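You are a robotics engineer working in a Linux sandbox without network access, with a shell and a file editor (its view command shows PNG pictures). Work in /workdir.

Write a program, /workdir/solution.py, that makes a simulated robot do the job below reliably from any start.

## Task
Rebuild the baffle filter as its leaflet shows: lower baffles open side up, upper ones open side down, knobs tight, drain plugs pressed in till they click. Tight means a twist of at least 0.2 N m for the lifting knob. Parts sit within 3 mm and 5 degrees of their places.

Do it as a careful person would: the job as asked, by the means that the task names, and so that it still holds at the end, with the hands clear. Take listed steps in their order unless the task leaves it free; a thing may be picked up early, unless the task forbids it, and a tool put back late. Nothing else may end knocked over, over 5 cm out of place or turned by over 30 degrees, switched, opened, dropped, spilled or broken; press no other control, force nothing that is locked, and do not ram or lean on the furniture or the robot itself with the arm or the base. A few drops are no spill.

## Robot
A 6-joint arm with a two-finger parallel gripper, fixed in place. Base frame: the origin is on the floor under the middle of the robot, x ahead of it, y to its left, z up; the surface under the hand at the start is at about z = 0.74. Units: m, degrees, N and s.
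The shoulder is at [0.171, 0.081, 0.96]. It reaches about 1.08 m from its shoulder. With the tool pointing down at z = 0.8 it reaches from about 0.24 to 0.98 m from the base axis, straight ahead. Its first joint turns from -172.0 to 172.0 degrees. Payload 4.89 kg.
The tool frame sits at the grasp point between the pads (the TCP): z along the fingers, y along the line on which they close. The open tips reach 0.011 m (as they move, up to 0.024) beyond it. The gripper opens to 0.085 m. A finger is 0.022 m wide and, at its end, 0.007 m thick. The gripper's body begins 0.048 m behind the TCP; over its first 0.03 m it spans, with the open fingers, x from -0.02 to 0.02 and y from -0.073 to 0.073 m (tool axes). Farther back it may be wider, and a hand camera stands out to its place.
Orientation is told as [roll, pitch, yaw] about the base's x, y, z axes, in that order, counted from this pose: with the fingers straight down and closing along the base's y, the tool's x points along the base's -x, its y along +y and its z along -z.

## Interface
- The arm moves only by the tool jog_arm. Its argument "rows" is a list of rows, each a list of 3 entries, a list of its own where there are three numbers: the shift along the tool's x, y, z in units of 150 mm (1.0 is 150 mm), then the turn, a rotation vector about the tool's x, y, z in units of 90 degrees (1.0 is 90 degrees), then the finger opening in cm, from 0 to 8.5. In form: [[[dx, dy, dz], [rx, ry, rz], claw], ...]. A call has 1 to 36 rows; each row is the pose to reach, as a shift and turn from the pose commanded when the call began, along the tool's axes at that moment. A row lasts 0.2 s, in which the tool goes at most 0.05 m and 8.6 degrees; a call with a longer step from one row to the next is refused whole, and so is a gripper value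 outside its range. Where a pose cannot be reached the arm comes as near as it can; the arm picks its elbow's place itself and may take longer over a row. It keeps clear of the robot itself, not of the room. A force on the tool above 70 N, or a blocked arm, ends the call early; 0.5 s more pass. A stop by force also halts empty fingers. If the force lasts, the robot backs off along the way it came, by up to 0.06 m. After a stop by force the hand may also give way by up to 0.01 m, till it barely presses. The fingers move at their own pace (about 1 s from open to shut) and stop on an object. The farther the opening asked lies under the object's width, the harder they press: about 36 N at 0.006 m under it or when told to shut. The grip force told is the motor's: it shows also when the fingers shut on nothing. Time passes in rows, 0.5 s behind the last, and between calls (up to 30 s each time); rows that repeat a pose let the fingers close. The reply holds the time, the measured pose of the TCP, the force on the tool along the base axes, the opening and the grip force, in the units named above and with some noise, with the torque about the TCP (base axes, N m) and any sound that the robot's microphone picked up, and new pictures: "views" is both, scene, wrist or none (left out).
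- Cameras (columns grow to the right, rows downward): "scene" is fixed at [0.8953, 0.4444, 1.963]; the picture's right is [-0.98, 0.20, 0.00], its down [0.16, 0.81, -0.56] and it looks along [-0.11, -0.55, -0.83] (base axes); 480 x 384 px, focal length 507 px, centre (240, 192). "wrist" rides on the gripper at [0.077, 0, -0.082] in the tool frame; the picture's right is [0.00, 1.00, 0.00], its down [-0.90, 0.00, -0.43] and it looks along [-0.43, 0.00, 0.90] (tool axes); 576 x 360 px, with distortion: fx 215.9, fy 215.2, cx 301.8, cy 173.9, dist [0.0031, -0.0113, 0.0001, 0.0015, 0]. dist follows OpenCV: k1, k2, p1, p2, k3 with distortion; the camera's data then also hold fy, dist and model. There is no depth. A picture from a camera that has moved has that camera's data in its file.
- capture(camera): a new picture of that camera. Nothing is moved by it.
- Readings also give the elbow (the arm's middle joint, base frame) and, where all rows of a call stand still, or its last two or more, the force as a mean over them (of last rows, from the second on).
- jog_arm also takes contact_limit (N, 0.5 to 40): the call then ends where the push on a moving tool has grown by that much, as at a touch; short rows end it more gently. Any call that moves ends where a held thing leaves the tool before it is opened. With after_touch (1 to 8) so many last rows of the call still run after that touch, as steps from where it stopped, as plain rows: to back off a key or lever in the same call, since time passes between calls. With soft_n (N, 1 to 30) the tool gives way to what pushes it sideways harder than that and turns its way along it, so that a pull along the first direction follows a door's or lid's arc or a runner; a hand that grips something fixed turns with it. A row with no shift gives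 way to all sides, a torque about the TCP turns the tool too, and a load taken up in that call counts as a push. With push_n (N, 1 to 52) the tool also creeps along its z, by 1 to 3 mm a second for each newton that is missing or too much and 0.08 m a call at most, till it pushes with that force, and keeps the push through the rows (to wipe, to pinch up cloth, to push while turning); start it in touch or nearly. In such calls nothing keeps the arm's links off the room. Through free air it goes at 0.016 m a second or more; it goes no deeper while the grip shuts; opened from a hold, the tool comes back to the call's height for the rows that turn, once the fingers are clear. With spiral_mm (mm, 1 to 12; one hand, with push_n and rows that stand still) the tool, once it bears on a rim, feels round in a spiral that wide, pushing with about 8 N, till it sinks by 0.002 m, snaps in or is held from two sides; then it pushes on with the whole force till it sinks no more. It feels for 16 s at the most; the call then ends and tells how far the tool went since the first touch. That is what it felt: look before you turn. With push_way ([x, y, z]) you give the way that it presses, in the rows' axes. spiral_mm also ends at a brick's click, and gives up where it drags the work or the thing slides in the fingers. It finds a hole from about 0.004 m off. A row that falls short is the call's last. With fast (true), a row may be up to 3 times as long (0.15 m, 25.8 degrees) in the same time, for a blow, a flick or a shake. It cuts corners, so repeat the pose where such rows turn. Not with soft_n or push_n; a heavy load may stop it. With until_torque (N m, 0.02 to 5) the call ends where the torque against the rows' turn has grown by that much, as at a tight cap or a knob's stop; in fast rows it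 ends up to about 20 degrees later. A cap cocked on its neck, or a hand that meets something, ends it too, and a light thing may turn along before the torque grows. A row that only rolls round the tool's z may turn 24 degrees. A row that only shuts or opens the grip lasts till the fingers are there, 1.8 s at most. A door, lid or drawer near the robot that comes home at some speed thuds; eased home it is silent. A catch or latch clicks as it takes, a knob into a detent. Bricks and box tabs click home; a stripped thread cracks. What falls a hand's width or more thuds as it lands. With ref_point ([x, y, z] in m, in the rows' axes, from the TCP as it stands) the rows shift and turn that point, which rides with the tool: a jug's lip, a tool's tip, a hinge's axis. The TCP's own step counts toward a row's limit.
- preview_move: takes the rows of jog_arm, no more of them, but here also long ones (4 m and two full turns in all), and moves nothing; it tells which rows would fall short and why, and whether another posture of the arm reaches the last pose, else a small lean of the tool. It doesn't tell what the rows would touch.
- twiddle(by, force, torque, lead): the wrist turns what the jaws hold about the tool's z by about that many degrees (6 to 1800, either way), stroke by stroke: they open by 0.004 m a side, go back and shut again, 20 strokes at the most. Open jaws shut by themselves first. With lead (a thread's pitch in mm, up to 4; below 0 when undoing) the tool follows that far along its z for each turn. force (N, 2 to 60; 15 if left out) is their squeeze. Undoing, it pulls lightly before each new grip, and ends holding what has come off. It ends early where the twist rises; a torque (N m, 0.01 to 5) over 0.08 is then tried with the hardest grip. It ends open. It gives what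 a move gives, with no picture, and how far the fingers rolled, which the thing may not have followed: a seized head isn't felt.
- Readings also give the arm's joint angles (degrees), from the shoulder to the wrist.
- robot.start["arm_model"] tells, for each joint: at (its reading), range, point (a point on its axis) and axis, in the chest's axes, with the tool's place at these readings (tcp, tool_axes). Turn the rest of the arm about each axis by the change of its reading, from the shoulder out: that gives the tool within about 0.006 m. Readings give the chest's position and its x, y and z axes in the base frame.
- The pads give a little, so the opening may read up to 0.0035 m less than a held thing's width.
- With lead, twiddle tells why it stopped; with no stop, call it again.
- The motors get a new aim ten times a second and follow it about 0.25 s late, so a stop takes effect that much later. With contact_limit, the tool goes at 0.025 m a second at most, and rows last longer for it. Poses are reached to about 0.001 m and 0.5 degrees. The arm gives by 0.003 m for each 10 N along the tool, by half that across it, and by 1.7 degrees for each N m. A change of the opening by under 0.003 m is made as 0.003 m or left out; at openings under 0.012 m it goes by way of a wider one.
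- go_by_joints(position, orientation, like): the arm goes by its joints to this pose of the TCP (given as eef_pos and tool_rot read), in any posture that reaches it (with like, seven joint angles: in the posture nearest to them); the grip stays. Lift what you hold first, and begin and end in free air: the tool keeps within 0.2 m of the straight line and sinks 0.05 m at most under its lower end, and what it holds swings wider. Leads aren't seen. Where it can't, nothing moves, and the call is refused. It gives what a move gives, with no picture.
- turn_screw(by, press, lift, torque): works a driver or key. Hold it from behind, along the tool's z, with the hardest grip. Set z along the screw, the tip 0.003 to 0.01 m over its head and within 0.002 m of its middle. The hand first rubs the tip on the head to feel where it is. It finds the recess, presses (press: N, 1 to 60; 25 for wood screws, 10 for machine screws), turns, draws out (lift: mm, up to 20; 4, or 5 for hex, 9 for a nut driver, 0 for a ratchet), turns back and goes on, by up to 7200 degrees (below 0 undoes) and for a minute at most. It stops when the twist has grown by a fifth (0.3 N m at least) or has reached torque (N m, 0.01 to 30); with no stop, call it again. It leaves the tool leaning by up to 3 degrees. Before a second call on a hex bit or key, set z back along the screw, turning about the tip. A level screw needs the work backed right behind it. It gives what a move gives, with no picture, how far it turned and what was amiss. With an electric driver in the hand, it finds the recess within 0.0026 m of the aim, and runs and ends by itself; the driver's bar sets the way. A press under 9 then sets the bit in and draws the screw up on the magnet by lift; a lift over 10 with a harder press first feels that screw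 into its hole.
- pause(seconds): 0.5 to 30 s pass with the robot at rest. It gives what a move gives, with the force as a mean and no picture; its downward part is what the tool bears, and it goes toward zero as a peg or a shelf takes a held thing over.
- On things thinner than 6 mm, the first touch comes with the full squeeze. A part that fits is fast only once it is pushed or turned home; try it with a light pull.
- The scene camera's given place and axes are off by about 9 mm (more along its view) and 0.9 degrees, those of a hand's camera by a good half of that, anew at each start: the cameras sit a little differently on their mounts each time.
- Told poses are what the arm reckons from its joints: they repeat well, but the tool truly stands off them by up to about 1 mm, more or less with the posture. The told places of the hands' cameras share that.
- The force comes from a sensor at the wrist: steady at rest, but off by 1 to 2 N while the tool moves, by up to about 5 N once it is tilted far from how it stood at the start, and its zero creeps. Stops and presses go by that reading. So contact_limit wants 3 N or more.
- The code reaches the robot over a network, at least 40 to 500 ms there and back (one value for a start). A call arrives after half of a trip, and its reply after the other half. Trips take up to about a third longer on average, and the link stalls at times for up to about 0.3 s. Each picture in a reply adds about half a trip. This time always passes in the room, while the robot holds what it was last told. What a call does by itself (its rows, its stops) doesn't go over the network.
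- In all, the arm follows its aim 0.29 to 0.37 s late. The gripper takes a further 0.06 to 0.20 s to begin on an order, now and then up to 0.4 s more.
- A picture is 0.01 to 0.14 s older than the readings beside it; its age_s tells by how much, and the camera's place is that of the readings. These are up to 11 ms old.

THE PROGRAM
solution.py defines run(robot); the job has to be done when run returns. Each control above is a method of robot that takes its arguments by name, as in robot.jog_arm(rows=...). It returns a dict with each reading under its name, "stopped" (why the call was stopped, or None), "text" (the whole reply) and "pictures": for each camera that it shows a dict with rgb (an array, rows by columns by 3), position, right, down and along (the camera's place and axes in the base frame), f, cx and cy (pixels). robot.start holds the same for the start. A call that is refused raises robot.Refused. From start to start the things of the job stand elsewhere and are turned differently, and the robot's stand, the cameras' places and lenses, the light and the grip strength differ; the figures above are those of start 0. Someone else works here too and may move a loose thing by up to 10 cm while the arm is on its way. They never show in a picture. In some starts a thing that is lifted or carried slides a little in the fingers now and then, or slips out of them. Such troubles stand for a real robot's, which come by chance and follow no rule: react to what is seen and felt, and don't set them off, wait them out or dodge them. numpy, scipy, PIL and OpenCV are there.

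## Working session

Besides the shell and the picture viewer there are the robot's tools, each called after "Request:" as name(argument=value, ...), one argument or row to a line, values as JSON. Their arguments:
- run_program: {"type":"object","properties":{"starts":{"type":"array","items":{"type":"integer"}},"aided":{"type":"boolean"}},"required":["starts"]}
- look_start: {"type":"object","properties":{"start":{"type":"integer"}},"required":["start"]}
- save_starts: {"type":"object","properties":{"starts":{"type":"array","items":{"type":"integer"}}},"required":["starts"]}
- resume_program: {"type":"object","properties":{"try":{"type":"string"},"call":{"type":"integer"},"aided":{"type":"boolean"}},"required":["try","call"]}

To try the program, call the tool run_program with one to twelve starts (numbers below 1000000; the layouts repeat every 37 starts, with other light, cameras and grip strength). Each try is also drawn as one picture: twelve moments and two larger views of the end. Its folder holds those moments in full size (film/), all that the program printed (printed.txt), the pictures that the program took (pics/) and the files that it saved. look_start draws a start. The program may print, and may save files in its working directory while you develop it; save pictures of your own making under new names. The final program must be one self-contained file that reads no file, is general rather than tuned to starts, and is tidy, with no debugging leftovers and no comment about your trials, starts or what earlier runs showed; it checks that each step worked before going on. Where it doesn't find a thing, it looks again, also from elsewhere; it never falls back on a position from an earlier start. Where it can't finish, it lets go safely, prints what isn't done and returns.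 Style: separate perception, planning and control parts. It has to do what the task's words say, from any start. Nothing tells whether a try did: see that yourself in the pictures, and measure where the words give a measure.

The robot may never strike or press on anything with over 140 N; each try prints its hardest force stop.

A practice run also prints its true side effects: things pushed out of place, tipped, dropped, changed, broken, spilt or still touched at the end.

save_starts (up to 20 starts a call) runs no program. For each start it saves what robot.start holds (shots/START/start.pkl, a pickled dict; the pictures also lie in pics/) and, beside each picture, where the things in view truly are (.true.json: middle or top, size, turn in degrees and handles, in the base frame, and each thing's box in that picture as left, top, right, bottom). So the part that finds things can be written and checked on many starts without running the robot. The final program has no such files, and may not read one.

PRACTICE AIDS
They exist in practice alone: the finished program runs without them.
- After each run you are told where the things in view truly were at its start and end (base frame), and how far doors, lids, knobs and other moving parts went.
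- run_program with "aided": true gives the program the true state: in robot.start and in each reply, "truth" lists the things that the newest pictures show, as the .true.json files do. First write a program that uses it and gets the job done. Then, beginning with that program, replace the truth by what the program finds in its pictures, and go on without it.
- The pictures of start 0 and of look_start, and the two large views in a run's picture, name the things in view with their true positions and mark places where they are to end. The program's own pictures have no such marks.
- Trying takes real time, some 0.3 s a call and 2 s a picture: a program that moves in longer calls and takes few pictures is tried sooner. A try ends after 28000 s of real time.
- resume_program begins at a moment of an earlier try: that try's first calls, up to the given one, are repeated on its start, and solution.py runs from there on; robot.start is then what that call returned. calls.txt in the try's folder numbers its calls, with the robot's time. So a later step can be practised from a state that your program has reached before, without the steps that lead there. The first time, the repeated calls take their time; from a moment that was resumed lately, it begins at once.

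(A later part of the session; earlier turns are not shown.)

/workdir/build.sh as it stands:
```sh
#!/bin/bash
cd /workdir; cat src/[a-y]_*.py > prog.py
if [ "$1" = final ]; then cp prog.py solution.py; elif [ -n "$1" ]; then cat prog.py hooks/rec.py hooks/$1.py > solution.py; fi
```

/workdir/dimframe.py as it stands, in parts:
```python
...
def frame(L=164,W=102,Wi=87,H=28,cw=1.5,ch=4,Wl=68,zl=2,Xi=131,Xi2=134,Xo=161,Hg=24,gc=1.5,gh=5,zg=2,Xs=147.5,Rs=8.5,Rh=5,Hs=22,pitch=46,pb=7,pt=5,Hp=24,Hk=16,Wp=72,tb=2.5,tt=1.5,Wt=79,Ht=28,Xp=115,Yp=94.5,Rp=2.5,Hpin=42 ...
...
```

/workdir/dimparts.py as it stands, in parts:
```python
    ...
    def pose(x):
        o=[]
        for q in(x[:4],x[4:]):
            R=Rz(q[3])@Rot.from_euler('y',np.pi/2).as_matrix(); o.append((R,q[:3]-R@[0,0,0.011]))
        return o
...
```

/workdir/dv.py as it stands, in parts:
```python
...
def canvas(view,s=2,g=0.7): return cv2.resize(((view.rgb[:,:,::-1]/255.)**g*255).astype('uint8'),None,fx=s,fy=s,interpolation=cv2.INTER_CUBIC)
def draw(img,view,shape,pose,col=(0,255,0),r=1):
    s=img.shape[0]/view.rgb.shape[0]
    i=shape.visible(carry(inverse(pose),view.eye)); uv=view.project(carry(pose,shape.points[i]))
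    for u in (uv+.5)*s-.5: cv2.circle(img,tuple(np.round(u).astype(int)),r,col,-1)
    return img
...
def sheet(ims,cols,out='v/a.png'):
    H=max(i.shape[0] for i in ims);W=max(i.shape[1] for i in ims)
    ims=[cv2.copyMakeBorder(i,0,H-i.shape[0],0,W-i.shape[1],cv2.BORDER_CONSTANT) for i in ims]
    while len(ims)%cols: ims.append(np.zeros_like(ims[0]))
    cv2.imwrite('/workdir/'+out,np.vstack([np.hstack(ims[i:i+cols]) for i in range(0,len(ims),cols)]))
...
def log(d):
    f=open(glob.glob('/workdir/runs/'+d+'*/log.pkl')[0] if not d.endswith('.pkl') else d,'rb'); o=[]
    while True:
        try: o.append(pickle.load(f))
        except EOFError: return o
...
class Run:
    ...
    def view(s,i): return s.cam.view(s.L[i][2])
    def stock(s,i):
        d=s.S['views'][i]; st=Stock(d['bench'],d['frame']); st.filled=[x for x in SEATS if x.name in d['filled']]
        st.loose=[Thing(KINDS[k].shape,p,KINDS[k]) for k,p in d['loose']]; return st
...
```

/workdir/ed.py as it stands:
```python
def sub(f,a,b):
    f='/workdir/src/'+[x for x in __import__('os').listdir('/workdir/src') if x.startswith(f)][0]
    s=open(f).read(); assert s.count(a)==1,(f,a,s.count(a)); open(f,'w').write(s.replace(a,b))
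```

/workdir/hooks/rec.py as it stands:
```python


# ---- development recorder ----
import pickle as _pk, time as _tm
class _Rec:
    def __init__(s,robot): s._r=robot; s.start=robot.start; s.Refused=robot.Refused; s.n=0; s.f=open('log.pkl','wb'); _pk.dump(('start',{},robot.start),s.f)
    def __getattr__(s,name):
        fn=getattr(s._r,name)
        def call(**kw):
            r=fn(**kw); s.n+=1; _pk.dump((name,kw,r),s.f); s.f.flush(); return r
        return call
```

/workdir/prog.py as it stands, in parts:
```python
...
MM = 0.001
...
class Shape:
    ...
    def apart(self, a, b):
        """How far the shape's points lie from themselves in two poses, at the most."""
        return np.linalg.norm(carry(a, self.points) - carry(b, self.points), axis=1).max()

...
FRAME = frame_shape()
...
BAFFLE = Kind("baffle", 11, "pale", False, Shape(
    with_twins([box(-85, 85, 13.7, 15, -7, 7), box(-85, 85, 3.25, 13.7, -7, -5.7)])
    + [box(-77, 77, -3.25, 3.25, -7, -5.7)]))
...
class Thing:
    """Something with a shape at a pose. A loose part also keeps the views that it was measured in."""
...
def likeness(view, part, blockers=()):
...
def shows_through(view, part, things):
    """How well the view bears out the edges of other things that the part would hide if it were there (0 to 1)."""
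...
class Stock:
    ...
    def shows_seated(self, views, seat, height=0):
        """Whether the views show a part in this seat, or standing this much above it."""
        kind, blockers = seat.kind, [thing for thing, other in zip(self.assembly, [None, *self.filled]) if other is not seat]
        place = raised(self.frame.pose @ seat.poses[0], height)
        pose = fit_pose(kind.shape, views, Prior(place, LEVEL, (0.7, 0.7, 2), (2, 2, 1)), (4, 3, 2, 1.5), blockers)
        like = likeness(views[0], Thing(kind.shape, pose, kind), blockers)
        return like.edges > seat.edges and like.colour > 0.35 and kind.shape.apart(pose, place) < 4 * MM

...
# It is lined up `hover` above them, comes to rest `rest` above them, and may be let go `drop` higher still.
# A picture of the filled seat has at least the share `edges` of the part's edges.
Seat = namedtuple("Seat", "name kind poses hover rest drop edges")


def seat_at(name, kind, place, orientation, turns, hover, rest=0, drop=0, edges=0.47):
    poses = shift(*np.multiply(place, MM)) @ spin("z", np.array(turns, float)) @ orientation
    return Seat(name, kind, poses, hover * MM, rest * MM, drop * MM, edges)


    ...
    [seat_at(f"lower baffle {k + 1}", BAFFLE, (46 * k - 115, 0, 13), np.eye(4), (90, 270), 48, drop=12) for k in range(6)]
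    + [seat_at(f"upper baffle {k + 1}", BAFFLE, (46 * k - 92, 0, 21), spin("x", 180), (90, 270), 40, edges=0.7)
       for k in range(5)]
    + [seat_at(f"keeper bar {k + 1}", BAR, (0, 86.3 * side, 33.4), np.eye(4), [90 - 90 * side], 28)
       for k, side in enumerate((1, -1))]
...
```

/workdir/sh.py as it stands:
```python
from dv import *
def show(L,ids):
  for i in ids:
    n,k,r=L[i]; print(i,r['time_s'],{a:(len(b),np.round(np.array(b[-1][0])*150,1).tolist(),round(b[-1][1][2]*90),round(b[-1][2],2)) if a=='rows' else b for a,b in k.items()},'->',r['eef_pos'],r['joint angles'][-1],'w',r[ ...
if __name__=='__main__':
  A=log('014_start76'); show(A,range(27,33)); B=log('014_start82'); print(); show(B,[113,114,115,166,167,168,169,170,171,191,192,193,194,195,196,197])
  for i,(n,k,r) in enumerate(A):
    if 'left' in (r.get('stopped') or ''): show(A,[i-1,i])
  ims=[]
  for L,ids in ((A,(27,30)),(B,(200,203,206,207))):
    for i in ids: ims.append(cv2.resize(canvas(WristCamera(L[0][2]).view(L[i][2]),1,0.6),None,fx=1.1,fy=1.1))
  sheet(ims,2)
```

```bash
cd /workdir; export OMP_NUM_THREADS=1 OPENBLAS_NUM_THREADS=1; python3 - <<'E'
from ed import sub
sub('h_','''# A picture of the filled seat has at least the share `edges` of the part's edges.
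Seat = namedtuple("Seat", "name kind poses hover rest drop edges")''','''# In a picture of the filled seat, the part's edges show better by `lead` than those that it should hide.
Seat = namedtuple("Seat", "name kind poses hover rest drop lead")''')
sub('h_','drop=0, edges=0.47):','drop=0, lead=0.15):')
sub('h_','drop * MM, edges)','drop * MM, lead)')
sub('h_','(90, 270), 40, edges=0.7)','(90, 270), 40, lead=0.5)')
sub('h_','[90 - 90 * side], 28)','[90 - 90 * side], 28, lead=0.25)')
sub('d_','''        like = likeness(views[0], Thing(kind.shape, pose, kind), blockers)
        return like.edges > seat.edges and like.colour > 0.35 and kind.shape.apart(pose, place) < 4 * MM''','''        part = Thing(kind.shape, pose, kind)
        like, hidden = likeness(views[0], part, blockers), shows_through(views[0], part, blockers)
        return like.edges > max(0.47, hidden + seat.lead) and like.colour > 0.3 and kind.shape.apart(pose, place) < 4.5 * MM''')
E
./build.sh dbg; python3 tp.py 2 22 34 17 1 6 | cut -c1-330
```

```text
2: ..... ba[S 33>33 w1+16] ......... KN[S 15>16 w27+16] KN[S 48>42 w27+16] . dr[60>30 w16+16] - 2s max 0.3
22: ..... ba[16>12 w30+16] ........ KN[S 0>0 w27+16] KN[S 48>42 w27+16] . dr[S 19>34 w16+16] dr[60>30 w16+16] - 2s max 1.0
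34: ..... ba[20>12 w1+16] ........ KN[S 12>12 w27+16] .-- 1s max 0.1
17: .............. KN[S 57>33 w27+16] KN[S 48>42 w27+16] . dr[S 0>0 w16+7] dr[57>33 w16+16] - 2s max 0.7
1: ..... ba[8>0 w1+16] ..... ke[0>0 w30+10] .. KN[S 12>12 w27+16] . dr[S 0>0 w16+16] dr[60>30 w16+16] - 2s max 0.5
6: ..... ba[33>0 w30+16] ........ KN[S 24>24 w27+16] KN[S 48>42 w27+16] . dr[S 0>0 w16+16] dr[60>30 w16+16] - 2s max 0.5
```

Request:
run_program(
  starts=[96,71,39],
)

```text
start 96: the program ran to its end; ended at 702 s after 265 calls; force stops 0; side effects: none; picture: runs/016_start96/film.png
truly, at the start (base frame, m): baffle middle [0.764, -0.134, 0.757], turned -45.0 degrees; baffle middle [0.777, -0.202, 0.757], turned -48.0 degrees; baffle middle [0.849, -0.219, 0.757], turned -45.0 degrees; baffle middle [0.952, -0.184, 0.757], turned 138.0 degrees; baffle middle [0.988, -0.24, 0.757], turned 138.0 degrees; baffle middle [0.976, -0.346, 0.757], turned -45.0 degrees; baffle middle [0.339, -0.559, 0.757], turned 135.0 degrees; baffle middle [0.382, -0.601, 0.757], turned 135.0 degrees; baffle middle [0.424, -0.643, 0.757], turned 135.0 degrees; baffle middle [0.467, -0.686, 0.757], turned 135.0 degrees; baffle middle [0.509, -0.728, 0.757], turned 135.0 degrees; keeper bar middle [0.717, -0.512, 0.755], turned -135.0 degrees; keeper bar middle [0.761, -0.556, 0.755], turned 45.0 degrees; lifting knob middle [0.637, -0.674, 0.763], turned -94.0 degrees; lifting knob middle [0.306, -0.804, 0.753], turned -10.0 degrees; drain plug middle [0.396, -0.823, 0.751], turned -92.0 degrees
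truly, at the end (base frame, m): baffle middle [0.53, -0.487, 0.763], turned -135.0 degrees; baffle middle [0.562, -0.456, 0.763], turned 45.0 degrees; baffle middle [0.595, -0.423, 0.763], turned -135.0 degrees; baffle middle [0.628, -0.39, 0.763], turned 45.0 degrees; baffle middle [0.66, -0.358, 0.763], turned 45.0 degrees; baffle middle [0.691, -0.324, 0.763], turned -135.0 degrees; baffle middle [0.546, -0.471, 0.771], turned -135.0 degrees; baffle middle [0.578, -0.439, 0.771], turned -135.0 degrees; baffle middle [0.611, -0.406, 0.771], turned -135.0 degrees; baffle middle [0.644, -0.374, 0.771], turned -135.0 degrees; baffle middle [0.676, -0.341, 0.771], turned -135.0 degrees; keeper bar middle [0.55, -0.346, 0.783], turned -135.0 degrees; keeper bar middle [0.672, -0.467, 0.783], turned 45.0 degrees; lifting knob middle [0.544, -0.34, 0.802], turned -109.0 degrees; lifting knob middle [0.677, -0.472, 0.802], turned 110.0 degrees; drain plug middle [0.507, -0.51, 0.774], turned -15.0 degrees
lower baffle 3: the jaws missed the baffle
lower baffle 3: the baffle is not as it was seen
drain plug 1: the drain plug cannot be seated as it is held
The filter is rebuilt.

start 71: the program ran to its end; ended at 174 s after 58 calls; force stops 0; side effects: baffle low5 is still touched; picture: runs/016_start71/film.png
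truly, at the start (base frame, m): baffle middle [0.728, -0.17, 0.757], turned -45.0 degrees; baffle middle [0.771, -0.212, 0.757], turned -45.0 degrees; baffle middle [0.813, -0.255, 0.757], turned -45.0 degrees; baffle middle [0.864, -0.277, 0.757], turned -39.0 degrees; baffle middle [0.898, -0.339, 0.757], turned -45.0 degrees; baffle middle [1.027, -0.335, 0.757], turned -63.0 degrees; baffle middle [0.304, -0.594, 0.757], turned 135.0 degrees; baffle middle [0.346, -0.636, 0.757], turned 135.0 degrees; baffle middle [0.389, -0.679, 0.757], turned 135.0 degrees; baffle middle [0.431, -0.721, 0.757], turned 135.0 degrees; baffle middle [0.474, -0.764, 0.757], turned 135.0 degrees; keeper bar middle [0.681, -0.547, 0.755], turned -135.0 degrees; keeper bar middle [0.726, -0.591, 0.755], turned 45.0 degrees; lifting knob middle [0.614, -0.712, 0.763], turned 108.0 degrees; lifting knob middle [0.408, -0.879, 0.763], turned 100.0 degrees; drain plug middle [0.353, -0.801, 0.758], turned 74.0 degrees
truly, at the end (base frame, m): baffle middle [0.494, -0.522, 0.763], turned -135.0 degrees; baffle middle [0.526, -0.49, 0.763], turned -135.0 degrees; baffle middle [0.56, -0.458, 0.763], turned 45.0 degrees; baffle middle [0.593, -0.425, 0.763], turned -135.0 degrees; baffle middle [0.624, -0.393, 0.763], turned -135.0 degrees; baffle middle [0.656, -0.359, 0.952], turned 45.0 degrees; baffle middle [0.304, -0.594, 0.757], turned 135.0 degrees; baffle middle [0.346, -0.636, 0.757], turned 135.0 degrees; baffle middle [0.389, -0.679, 0.757], turned 135.0 degrees; baffle middle [0.431, -0.721, 0.757], turned 135.0 degrees; baffle middle [0.474, -0.764, 0.757], turned 135.0 degrees; keeper bar middle [0.681, -0.547, 0.755], turned -135.0 degrees; keeper bar middle [0.726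, -0.591, 0.755], turned 45.0 degrees; lifting knob middle [0.614, -0.712, 0.763], turned 108.0 degrees; lifting knob middle [0.408, -0.879, 0.763], turned 100.0 degrees; drain plug middle [0.352, -0.801, 0.758], turned 163.0 degrees
lower baffle 6: the baffle cannot be seated as it is held
Stopped: there is no room to put the baffle down.
Not done: lower baffle 6, upper baffle 1, upper baffle 2, upper baffle 3, upper baffle 4, upper baffle 5, keeper bar 1, keeper bar 2, knob 1, knob 2, drain plug 1, drain plug 2.

start 39: the program ran to its end; ended at 729 s after 257 calls; force stops 0; side effects: none; picture: runs/016_start39/film.png
truly, at the start (base frame, m): baffle middle [0.764, -0.135, 0.757], turned -45.0 degrees; baffle middle [0.806, -0.177, 0.757], turned -45.0 degrees; baffle middle [0.848, -0.219, 0.757], turned -45.0 degrees; baffle middle [0.891, -0.262, 0.757], turned -45.0 degrees; baffle middle [0.933, -0.304, 0.757], turned -45.0 degrees; baffle middle [1.048, -0.339, 0.754], turned 124.0 degrees; baffle middle [0.339, -0.559, 0.757], turned 135.0 degrees; baffle middle [0.382, -0.601, 0.757], turned 135.0 degrees; baffle middle [0.424, -0.644, 0.757], turned 135.0 degrees; baffle middle [0.467, -0.686, 0.757], turned 135.0 degrees; baffle middle [0.509, -0.728, 0.757], turned 135.0 degrees; keeper bar middle [0.717, -0.512, 0.755], turned -135.0 degrees; keeper bar middle [0.761, -0.556, 0.755], turned 45.0 degrees; lifting knob middle [0.628, -0.694, 0.763], turned -23.0 degrees; lifting knob middle [0.501, -0.799, 0.763], turned -11.0 degrees; drain plug middle [0.321, -0.693, 0.758], turned 132.0 degrees
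truly, at the end (base frame, m): baffle middle [0.529, -0.488, 0.763], turned -135.0 degrees; baffle middle [0.66, -0.357, 0.763], turned -135.0 degrees; baffle middle [0.693, -0.325, 0.763], turned -135.0 degrees; baffle middle [0.546, -0.472, 0.771], turned -135.0 degrees; baffle middle [0.579, -0.439, 0.771], turned -135.0 degrees; baffle middle [0.611, -0.407, 0.771], turned -135.0 degrees; baffle middle [0.644, -0.374, 0.771], turned -135.0 degrees; baffle middle [0.677, -0.341, 0.771], turned -135.0 degrees; keeper bar middle [0.551, -0.345, 0.783], turned -135.0 degrees; keeper bar middle [0.672, -0.467, 0.783], turned 45.0 degrees; lifting knob middle [0.544, -0.34, 0.802], turned -39.0 degrees; lifting knob middle [0.677, -0.473, 0.802], turned 16.0 degrees; drain plug middle [0.321, -0.693, 0.758], turned 132.0 degrees; drain plug middle [0.398, -0.882, 0.748], turned 13.0 degrees
lower baffle 2: the fingers met something beside the baffle
lower baffle 2: the baffle is not as it was seen
lower baffle 5: the baffle does not go in
keeper bar 2: the keeper bar is not seen in its seat
drain plug 1: there is no free way
drain plug 1: there is no free way
drain plug 1: there is no free way
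drain plug 1: there is no free way
drain plug 1: there is no free way
drain plug 1: there is no free way
Stopped: dev limit.
Not done: drain plug 1, drain plug 2.
```

```bash
cd /workdir; echo 96; grep -v "frame True" runs/016_start96/trace.txt | cut -c1-200 | awk -F/ '($1>=20 && $1<=45) || $1>=128' | grep -v " feel False" | head -90; echo 71;  grep -v "frame True" runs/016_start71/trace.txt | cut -c1-200 | tail -12
```

```text
96
20/62 feel True left -0.6,0.4,-2.2 F -0.4,-0.9,0.6
21/64 lower True 0.6,-0.4,-0.2
23/67 shows_seated True d -0.6,-0.6,1.6 r 0.2,-0.1,0 e0.71 c1.00
24/70 approach lower baffle 3 baffle[848, -220, 757]/0 lean 0>0 w30+16 cost 0.6
28/80 pick RAISED Setback the jaws missed the baffle
30/82 approach RAISED Setback the baffle is not as it was seen
32/88 approach lower baffle 3 baffle[785, -146, 757]/0 lean 0>0 w30+16 cost 0.5
34/94 pick w 29.9 d 0,0,0.7 r 0,0,0
35/97 measure_held d 0.5,0.8,-0.3 r 0,-0.5,0 s0.56
36/100 feel True left -0.4,-0.6,-2.6 F 0,-0.1,0.6
37/101 lower True 0.5,0.5,0.1
39/105 shows_seated True d -0.1,-0.6,1.8 r 0.3,-1.4,0.1 e0.74 c1.00
40/108 approach lower baffle 4 baffle[952, -185, 757]/0 lean 0>0 w30+16 cost 0.6
42/114 pick w 29.9 d -0.2,0,-0.1 r 0,0,0
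43/118 measure_held d 0.5,-0.6,0 r 0.4,-0.4,0.1 s0.56
44/121 feel True left 0,0.2,-2.8 F -0.3,-0.2,0.2
45/122 lower True 0.2,-0.4,0.6
142/388 wind 28/165 stopped in row 12: the torque grew by th
158/404 tighten True -0.01* -0.01* 0.06 0.04 0.07 0.12 0.16 0.13 0.16 0.21 0.27 0.22 0.25 0.33
160/408 shows_seated True d 0.4,-0.2,0.4 r -0.7,-0.1,0 e0.65 c0.96
161/411 approach knob 2 knob[304, -809, 753]/88 STAGE lean 12>10 w27+16 cost 1.6
164/422 pick w 27.6 d 3.2,0,-0.8 r 0,0,0
165/425 measure_held d 0.2,0.1,0.1 r 0,1.5,0 s0.52
166/428 feel True left 0.5,-0.2,-3.0 F 0.8,-0.3,0.7
169/435 approach knob 2 knob[358, -638, 763]/90 STAGE lean 48>42 w27+16 cost 4.8
171/443 pick w 28.1 d -0.6,0,0.2 r 0,0,0
172/446 measure_held d 0,0,0 r 0,-0.3,0 s0.53
173/448 feel True left -0.2,0.6,-3.6 F 0.7,1.5,0.2
176/458 approach knob 2 knob[373, -623, 768]/0 lean 0>0 w27+16 cost 0.1
178/464 pick w 28.1 d 0.3,0,-0.4 r 0,0,0
179/467 measure_held d 0.1,0.1,0.1 r 0,0.8,0 s0.75
180/469 feel True left 0,-0.3,-3.0 F -0.2,-0.6,0.9
181/474 press 9 : it sank and bears again, or is held from two sides; the comma z 830.9
181/474 lower True -0.4,0.5,0.5
183/478 shows_seated True d -0.1,0.4,1.0 r 0.3,0.5,-0.1 e0.72 c0.94
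198/538 wind 27/165 stopped in row 12: the torque grew by th
214/555 tighten True -0.02* -0.01* 0.07 0.09 0.09 0.15 0.07 0.15 0.14 0.18 0.27 0.22 0.32 0.31
216/558 shows_seated True d 0.2,0.3,0.5 r 0.7,0.4,0 e0.57 c0.94
217/561 approach drain plug 1 drain [545, -763, 758]/91 lean 60>31 w16+16 cost 6.2
220/571 pick w 14.7 d -2.5,0,-4.7 r 0,0,0
221/575 measure_held d -0.2,-0.1,-0.2 r 0,-0.1,0 s0.52
221/575 insert RAISED Setback the drain plug cannot be seated as it is held
221/575 place RAISED Setback the drain plug cannot be seated as it is held
224/580 measure_held d 0.2,0,0.1 r 0,0.3,0 s0.51
225/583 feel True left -1.4,2.4,-3.9 F 0.7,0.5,0.8
230/596 approach drain plug 1 drain [417, -583, 757]/91 lean 60>31 w16+16 cost 6.2
232/604 pick w 14.7 d 0.2,0,-0.4 r 0,0,0
233/607 measure_held d 0,0.1,0 r -0.1,-0.5,0 s0.69
234/609 feel True left 0.4,-0.5,-2.3 F -0.5,0.5,2.0
235/617 press 9 : it sank and bears again, or is held from two sides; the comma z 798.3
235/617 lower True -1.9,0,-1.7
237/620 shows_seated True d 0.2,0.2,-0.6 r -0.7,0.2,0 e0.78 c0.93
239/624 feel True left -0.5,-0.2,-9.6 F 0.3,0.2,0.9
240/628 jog heard snap
241/630 press 48  z 808.9
242/631 press_home True
243/636 approach drain plug 2 drain [392, -824, 750]/114 STAGE lean 17>0 w21+16 cost 9.5
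245/646 pick w 21.2 d -0.1,0,-0.5 r 0,0,0
246/649 measure_held d 0.2,0.2,0.1 r 0,0,0 s0.54
247/651 feel True left -0.2,0,-5.6 F 0.3,1.2,1.4
251/664 approach drain plug 2 drain [503, -667, 757]/91 lean 60>31 w16+16 cost 6.2
254/675 pick w 14.7 d 0.1,0,-0.3 r 0,0,0
255/678 measure_held d -0.1,0,-0.1 r 0,0.4,0 s0.62
256/680 feel True left 0.6,0.1,-1.2 F -1.1,0.4,1.6
257/687 press 9 : it sank and bears again, or is held from two sides; the comma z 797.2
257/687 lower True -0.6,0.4,-2.4
259/690 shows_seated True d 0,0.4,-3.0 r -0.3,0.7,0 e0.86 c0.91
261/694 feel True left -0.2,0.7,-8.5 F -0.6,1.1,1.2
262/697 jog heard snap
263/699 press 48  z 808.8
264/700 press_home True
265/702 end
71
44/141 feel True left 0,0.2,-2.7 F -0.5,0.1,1.2
45/142 lower True -0.6,-0.2,0.9
47/146 shows_seated True d -0.1,-0.1,1.3 r 0.1,-2.6,0.2 e0.74 c1.00
50/156 approach lower baffle 6 baffle[1026, -335, 758]/4 lean 17>12 w1+16 cost 9.4
51/161 feel False left 0.4,-0.8,-0.1 F -0.1,0.1,-0.6
52/163 pick w 2.1 d -0.1,0,0.3 r 0,0,0
53/166 measure_held d 39.0,-2.0,3.6 r 0.4,-1.6,0.2 s0.50
53/166 insert RAISED Setback the baffle cannot be seated as it is held
53/166 place RAISED Setback the baffle cannot be seated as it is held
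55/170 free_hand RAISED Stuck there is no room to put the baffle down
57/172 free_hand RAISED Stuck there is no room to put the baffle down
58/174 end
```

```bash
cd /workdir; grep -v "frame True" runs/016_start39/trace.txt | cut -c1-200 | awk -F/ '($1>=16 && $1<=26) || ($1>=44 && $1<=75) || $1>=132' | grep -v " feel False" | head -120
```

```text
16/62 feel True left -0.1,0.9,-3.9 F -0.3,0.4,1.7
17/64 pick RAISED Setback the fingers met something beside the baffle
19/66 approach RAISED Setback the baffle is not as it was seen
21/71 approach lower baffle 2 baffle[812, -120, 757]/0 lean 0>0 w30+16 cost 0.8
23/78 pick w 30.1 d -0.1,0,0.4 r 0,0,0
24/82 measure_held d 0.3,-0.9,-0.5 r 0.2,-0.6,0 s0.57
25/86 feel True left -0.3,0.4,-2.8 F -0.2,0.3,0.5
26/87 lower True 0.4,-0.3,1.0
44/135 shows_seated True d -0.6,-0.5,-0.9 r -0.8,-3.2,-0.1 e0.71 c1.00
45/138 approach lower baffle 5 baffle[934, -304, 757]/0 lean 12>12 w30+16 cost 1.9
47/145 pick w 30.1 d 0.1,0,0.1 r 0,0,0
48/148 measure_held d 0.1,-0.7,-0.4 r 0.2,0,-0.4 s0.50
49/152 feel True left 0.4,0,-6.2 F 0.7,1.0,0.4
49/152 lower False -0.4,0,3.7
51/155 measure_held d 0.5,0,0 r 0,1.6,0.5 s0.54
52/158 feel True left 0.2,-0.4,-14.0 F -0.1,2.1,1.0
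52/158 lower False -0.2,0.4,11.5
54/161 measure_held d -0.8,0.3,0.7 r 0.4,-6.0,0 s0.55
55/164 feel True left -0.5,0,-22.5 F 0.2,1.1,-0.7
55/164 lower False 0.5,0,20.0
57/167 measure_held d 0,-0.3,0 r 0.1,-0.4,0 s0.55
58/170 feel True left 0,0.4,-20.8 F 0.3,0.7,0.1
58/170 lower False 0,-0.4,18.3
59/171 insert RAISED Blocked the baffle does not go in
59/171 place RAISED Blocked the baffle does not go in
62/177 measure_held d -0.2,1.2,0.5 r -0.2,-0.7,-0.4 s0.63
63/179 feel True left 0.3,-0.3,-4.8 F 0.2,0.2,-0.3
66/187 shows_seated False d -0.6,-0.3,2.2 r -1.3,-0.2,0.2 e0.15 c0.21
66/187 find_stray near [659.7, -356.7, 763.0] none
66/187 inspect baffle[1048, -340, 753]/9 baffle[381, -601, 757]/180 baffle[425, -644, 757]/180 baffle[509, -728, 757]/180 baffle[467, -686, 757]/180 baffle[339, -559, 757]/180 baffle[642, -71, 748]/0
67/195 approach lower baffle 5 baffle[643, -71, 748]/0 lean 0>0 w30+16 cost 0.5
69/202 pick w 30.1 d 0.1,0,0.1 r 0,0,0
70/205 measure_held d 0.2,-1.0,-0.4 r -0.1,0.3,-0.2 s0.61
71/209 feel True left 0.3,0.2,-4.2 F -0.2,0.1,0.7
72/210 lower True -0.4,0,1.9
74/214 shows_seated True d -0.3,-0.4,-1.0 r -0.8,-2.8,0 e0.70 c1.00
132/379 approach keeper bar 1 keeper[717, -512, 755]/0 lean 0>0 w30+16 cost 1.3
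134/386 pick w 29.6 d -0.4,0,0.6 r 0,0,0
135/388 measure_held d -0.2,-0.2,0.1 r 0,-0.4,0.1 s0.68
136/391 feel True left -0.5,-0.4,-1.9 F 0.7,0.9,1.6
137/393 lower True 0.4,0.4,-0.1
139/397 shows_seated True d 0.3,-0.2,0.3 r -0.2,-0.1,-0.3 e0.74 c1.00
140/400 approach keeper bar 2 keeper[761, -556, 755]/0 lean 0>0 w30+16 cost 1.3
142/407 pick w 29.6 d -0.8,0,0 r 0,0,0
143/409 measure_held d -0.3,-0.1,0.1 r 0,-0.4,0.3 s0.60
144/412 lower True 0.2,0.2,-0.1
146/416 shows_seated False d 0.3,-0.5,-0.9 r -0.1,0.1,0.4 e0.82 c0.27
147/418 shows_seated False d 0.1,-0.3,-0.3 r 0.3,-0.1,0.2 e0.84 c0.26
147/418 place RAISED Setback the keeper bar is not seen in its seat
149/422 shows_seated True d 0.1,-0.3,-0.4 r 0.9,-0.3,0.3 e0.87 c0.42
149/422 inspect 
150/424 approach knob 1 knob[629, -694, 768]/0 lean 0>0 w27+16 cost 0.1
152/433 pick w 26.9 d -0.4,0,-0.3 r 0,0,0
153/436 measure_held d -0.1,-0.1,0 r 0,-1.6,0 s0.70
154/439 feel True left 0,0.1,-3.5 F 0.2,0.4,1.1
155/444 press 9 : it sank and bears again, or is held from two sides; the comma z 831.3
155/444 lower True 0,0,0.9
157/448 shows_seated True d -0.1,0,0.3 r 0,0.8,0 e0.80 c0.96
173/514 wind 24/165 stopped in row 12: the torque grew by th
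191/536 tighten True -0.00* -0.02* 0.06 0.08 0.12 0.12 0.16 0.13 0.16 0.18 0.18 0.17 0.24 0.32 0.25 0.36
193/540 shows_seated True d 0.1,0,-0.1 r -0.8,0.5,0.1 e0.64 c0.97
197/558 approach knob 2 knob[503, -795, 764]/74 STAGE lean 15>16 w27+16 cost 3.9
199/566 pick w 26.9 d 0.4,0,0.1 r 0,0,0
200/569 measure_held d 0.2,0,0.2 r 0,0.4,0 s0.53
201/572 feel True left 0.6,0.2,-3.8 F 0,0.5,1.4
204/578 approach knob 2 knob[413, -579, 763]/89 STAGE lean 48>41 w27+16 cost 4.9
206/587 pick w 28.0 d -0.3,0,-0.3 r 0,0,0
207/590 measure_held d 0,-0.1,0 r 0,-2.1,0 s0.44
208/593 feel True left 0.1,0,-4.5 F 1.0,1.1,1.0
211/601 approach knob 2 knob[416, -581, 768]/1 lean 0>1 w27+16 cost 0.2
213/608 pick w 27.2 d 0.1,0,0.1 r 0,0,0
214/611 measure_held d 0.2,0,0.1 r 0,0,0 s0.47
215/614 feel True left -0.1,0.2,-7.8 F 0,1.0,1.6
216/619 press 9 : it sank and bears again, or is held from two sides; the comma z 831.5
216/619 lower True 0.1,-0.1,0.5
218/623 shows_seated False d 0.1,0,0.4 r 1.2,0.2,0 e0.74 c0.07
219/625 shows_seated True d -0.1,0.3,0.6 r 1.2,0.4,0 e0.79 c0.86
234/687 wind 20/165 stopped in row 11: the torque grew by th
247/703 tighten True 0.00* -0.01* 0.15 0.15 0.15 0.13 0.16 0.29 0.19 0.35 0.41
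249/707 shows_seated True d 0,0.4,1.0 r 0.8,0.7,0 e0.72 c0.89
251/715 approach RAISED Setback there is no free way
252/719 approach RAISED Setback there is no free way
253/721 approach RAISED Setback there is no free way
254/723 approach RAISED Setback there is no free way
255/724 approach RAISED Setback there is no free way
256/726 approach RAISED Setback there is no free way
257/729 end
```

```bash
cd /workdir; export OMP_NUM_THREADS=1 OPENBLAS_NUM_THREADS=1; python3 replay.py 016_start71 016_start39 016_start96 | grep ^016; cat > t.py <<'E'
from dv import *
from sh import show
L=log('016_start96'); show(L,[161,162,163,164,217,218,219,220])
R=Run('016_start71'); L=R.L; show(L,range(50,56))
ims=[]
for n,k,h0,h1,s in R.S['held'][-1:]:
    v=R.view(n); ims+=[draw(draw(canvas(v,1.2),v,BAFFLE.shape,v.hand.pose@h0,(0,0,255)),v,BAFFLE.shape,v.hand.pose@h1),canvas(v,1.2)]
    print(np.round(h0,3),np.round(h1,3))
R=Run('016_start39'); L=R.L; show(L,range(48,59))
for n,k,h0,h1,s in R.S['held']:
    if n in (48,51,54,57):
        v=R.view(n); st=R.stock(n+3 if n<57 else 62); ims.append(draw(draw(canvas(v,1.2),v,FRAME,st.frame.pose,(255,255,0)),v,BAFFLE.shape,v.hand.pose@h1))
sheet(ims,2)
E
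python3 t.py | cut -c1-330; grep "frame" runs/016_start39/trace.txt | awk -F/ '$1>=38 && $1<=74'
```

```text
016_start71 58 59 22
016_start39 257 258 80
016_start96 265 266 75
161 411.4 {'rows': (13, [-510.0, -45.1, 56.4], -14, 4.34), 'fast': True, 'views': 'wrist'} -> [0.3354, -0.8072, 0.8348] 15.2 w 0.0432 0.2 F [0.3, 0.9, -0.6] T [-0.13, 0.1, -0.04] None 
162 417.4 {'rows': (2, [7.9, -24.0, -1.6], 2, 4.34)} -> [0.3124, -0.7974, 0.8346] 15.2 w 0.0432 0.1 F [-0.4, -0.1, -0.5] T [0.02, -0.04, -0.02] None 
163 420.9 {'rows': (14, [0.0, -0.0, 65.0], 0, 4.34), 'contact_limit': 5} -> [0.3109, -0.8107, 0.7711] 14.9 w 0.0432 0.1 F [0.5, 1.2, -0.2] T [-0.17, 0.09, -0.03] None 
164 422.5 {'rows': (1, [-0.0, 0.0, 0.0], 0, 0.0)} -> [0.3109, -0.8107, 0.7711] 14.9 w 0.0276 42.5 F [0.7, 1.3, 0.2] T [-0.17, 0.09, -0.04] None 
217 561.4 {'rows': (11, [-311.1, -93.6, 82.6], 86, 3.18), 'fast': True, 'views': 'wrist'} -> [0.5011, -0.7455, 0.8074] 140.1 w 0.0313 0.0 F [0.9, 1.0, -1.1] T [-0.12, 0.02, -0.22] None 
218 566.3 {'rows': (1, [-10.2, -2.5, -16.8], 0, 3.18)} -> [0.484, -0.7363, 0.8069] 139.3 w 0.0313 0.0 F [0.4, 1.3, -1.1] T [-0.13, -0.03, -0.22] None 
219 569.9 {'rows': (14, [0.0, 0.0, 65.0], 0, 3.18), 'contact_limit': 5} -> [0.5365, -0.7573, 0.7742] 143.4 w 0.0313 0.1 F [0.2, 0.8, -1.0] T [-0.12, -0.03, -0.15] None 
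220 571.4 {'rows': (1, [0.0, -0.0, 0.0], 0, 0.0)} -> [0.5365, -0.7573, 0.7742] 143.5 w 0.0147 42.8 F [0.1, 0.4, -0.9] T [-0.1, -0.06, -0.1] None 
50 156.0 {'rows': (6, [-4.5, -1.3, -1.1], 41, 1.73), 'fast': True, 'views': 'wrist'} -> [0.9577, -0.3361, 0.8424] 122.7 w 0.0173 0.0 F [-0.1, -0.1, -0.5] T [0.02, 0.0, 0.01] None 
51 161.4 {'rows': (14, [0.1, -0.7, 64.9], 0, 1.73), 'contact_limit': 5} -> [0.9745, -0.339, 0.7802] 123.1 w 0.0173 0.1 F [-0.1, 0.1, -0.6] T [-0.02, -0.01, -0.01] None 
52 163.0 {'rows': (1, [-0.0, 0.0, 0.0], 0, 0.0)} -> [0.9744, -0.3391, 0.7803] 123.0 w 0.0021 21.7 F [0.1, -0.6, -0.3] T [0.0, -0.02, 0.02] None 
53 166.4 {'rows': (12, [-270.1, -65.2, -129.1], -104, 0.0), 'fast': True, 'views': 'wrist'} -> [0.6798, -0.4029, 0.8355] 1.3 w 0.0021 21.9 F [-0.5, 0.2, 0.1] T [-0.05, -0.1, 0.02] None 
54 168.3 {'rows': (2, [6.3, 0.0, -29.3], 0, 0.0)} -> [0.68, -0.403, 0.8658] 1.3 w 0.0021 21.7 F [-0.5, 0.4, 0.1] T [-0.09, -0.1, 0.0] None 
55 169.5 {'rows': (1, [0.0, 0.0, 0.0], 0, 0.0)} -> [0.68, -0.403, 0.8658] 1.3 w 0.0021 22.5 F [-0.6, 0.6, -0.3] T [-0.11, -0.1, 0.01] None 
[[ 0.978  0.     0.208  0.042]
 [ 0.    -1.     0.     0.014]
 [ 0.208  0.    -0.978  0.034]
 [ 0.     0.     0.     1.   ]] [[ 0.972  0.004  0.234  0.081]
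 [ 0.002 -1.     0.007  0.012]
 [ 0.234 -0.006 -0.972  0.037]
 [ 0.     0.     0.     1.   ]]
48 148.0 {'rows': (10, [203.0, 168.0, -98.3], 88, 0.0), 'fast': True, 'views': 'wrist'} -> [0.6511, -0.3474, 0.8343] 3.5 w 0.0301 31.8 F [0.7, 1.5, -0.5] T [-0.2, 0.08, -0.05] None 
49 151.8 {'rows': (11, [9.9, 0.3, 49.6], 0, 0.0), 'contact_limit': 5} -> [0.6513, -0.3476, 0.7899] 3.5 w 0.0301 31.4 F [0.7, 1.0, 0.4] T [-0.09, 0.11, -0.03] None stopped in row 11: the force on the tool changed by as much as was asked; the commanded pose now lies on the row's line, as far along as the tool got
50 152.9 {'rows': (1, [-3.2, 0.1, -14.7], 0, 0.0)} -> [0.6515, -0.348, 0.8052] 3.9 w 0.0301 31.5 F [0.3, 1.2, -0.7] T [-0.21, 0.08, -0.02] None 
51 154.7 {'rows': (4, [-6.5, 0.4, -28.6], 0, 0.0), 'fast': True, 'views': 'wrist'} -> [0.6518, -0.348, 0.834] 3.9 w 0.0301 31.9 F [-0.1, 1.3, -0.9] T [-0.19, -0.04, -0.04] None 
52 158.2 {'rows': (11, [11.0, -0.4, 49.4], -1, 0.0), 'contact_limit': 5} -> [0.651, -0.3472, 0.7975] 3.4 w 0.0301 31.6 F [-0.1, 2.1, 1.0] T [-0.21, 0.04, -0.06] None stopped in row 11: the force on the tool changed by as much as was asked; the commanded pose now lies on the row's line, as far along as the tool got
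53 159.3 {'rows': (1, [-3.6, 0.1, -14.6], 0, 0.0)} -> [0.6512, -0.3473, 0.8124] 3.4 w 0.0301 32.1 F [0.6, 1.1, -1.1] T [-0.17, 0.03, -0.06] None 
54 161.1 {'rows': (4, [-5.6, 0.1, -20.7], 0, 0.0), 'fast': True, 'views': 'wrist'} -> [0.6519, -0.3479, 0.8339] 3.4 w 0.0301 31.6 F [0.6, 0.8, -1.1] T [-0.12, 0.04, -0.05] None 
55 164.2 {'rows': (11, [10.1, 0.5, 47.6], 0, 0.0), 'contact_limit': 5} -> [0.6535, -0.3482, 0.8077] 3.4 w 0.0301 31.3 F [0.2, 1.1, -0.7] T [-0.15, 0.0, -0.03] None stopped in row 9: the force on the tool changed by as much as was asked; the commanded pose now lies on the row's line, as far along as the tool got
56 165.3 {'rows': (1, [-1.9, 0.1, -14.9], 0, 0.0)} -> [0.6532, -0.348, 0.8221] 3.4 w 0.0301 31.3 F [0.3, 1.1, -1.1] T [-0.2, 0.02, -0.04] None 
57 167.0 {'rows': (4, [-1.3, -1.5, -13.0], 0, 0.0), 'fast': True, 'views': 'wrist'} -> [0.6518, -0.3486, 0.8357] 3.2 w 0.0301 31.5 F [0.5, 0.8, -1.0] T [-0.12, 0.05, -0.04] None 
58 170.1 {'rows': (11, [6.2, -1.4, 50.0], 0, 0.0), 'contact_limit': 5} -> [0.6515, -0.35, 0.8061] 2.7 w 0.0301 31.7 F [0.3, 0.7, 0.1] T [-0.1, 0.03, -0.03] None stopped in row 9: the force on the tool changed by as much as was asked; the commanded pose now lies on the row's line, as far along as the tool got
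40/127 frame True d -0.1,0.2,0 r 0,0,0 [0.69 0.69]
44/135 frame True d 0.1,-0.1,0 r 0,0,0 [0.69 0.69]
48/148 frame True d 0.3,-0.2,0 r 0,0,0 [0.68 0.68]
51/155 frame True d -0.3,-0.1,0 r 0,0,0 [0.67 0.67]
54/161 frame True d 0,0,0 r 0,0,0 [0.66 0.66]
57/167 frame True d -0.1,0.3,0 r 0,0,0 [0.67 0.67]
66/187 frame True d 0.2,-0.2,0 r 0,0,0 [0.64 0.64]
70/205 frame True d 0,-0.1,0 r 0,0,0 [0.67 0.67]
74/214 frame True d -0.1,0.1,0 r 0,0,0 [0.7 0.7]
```

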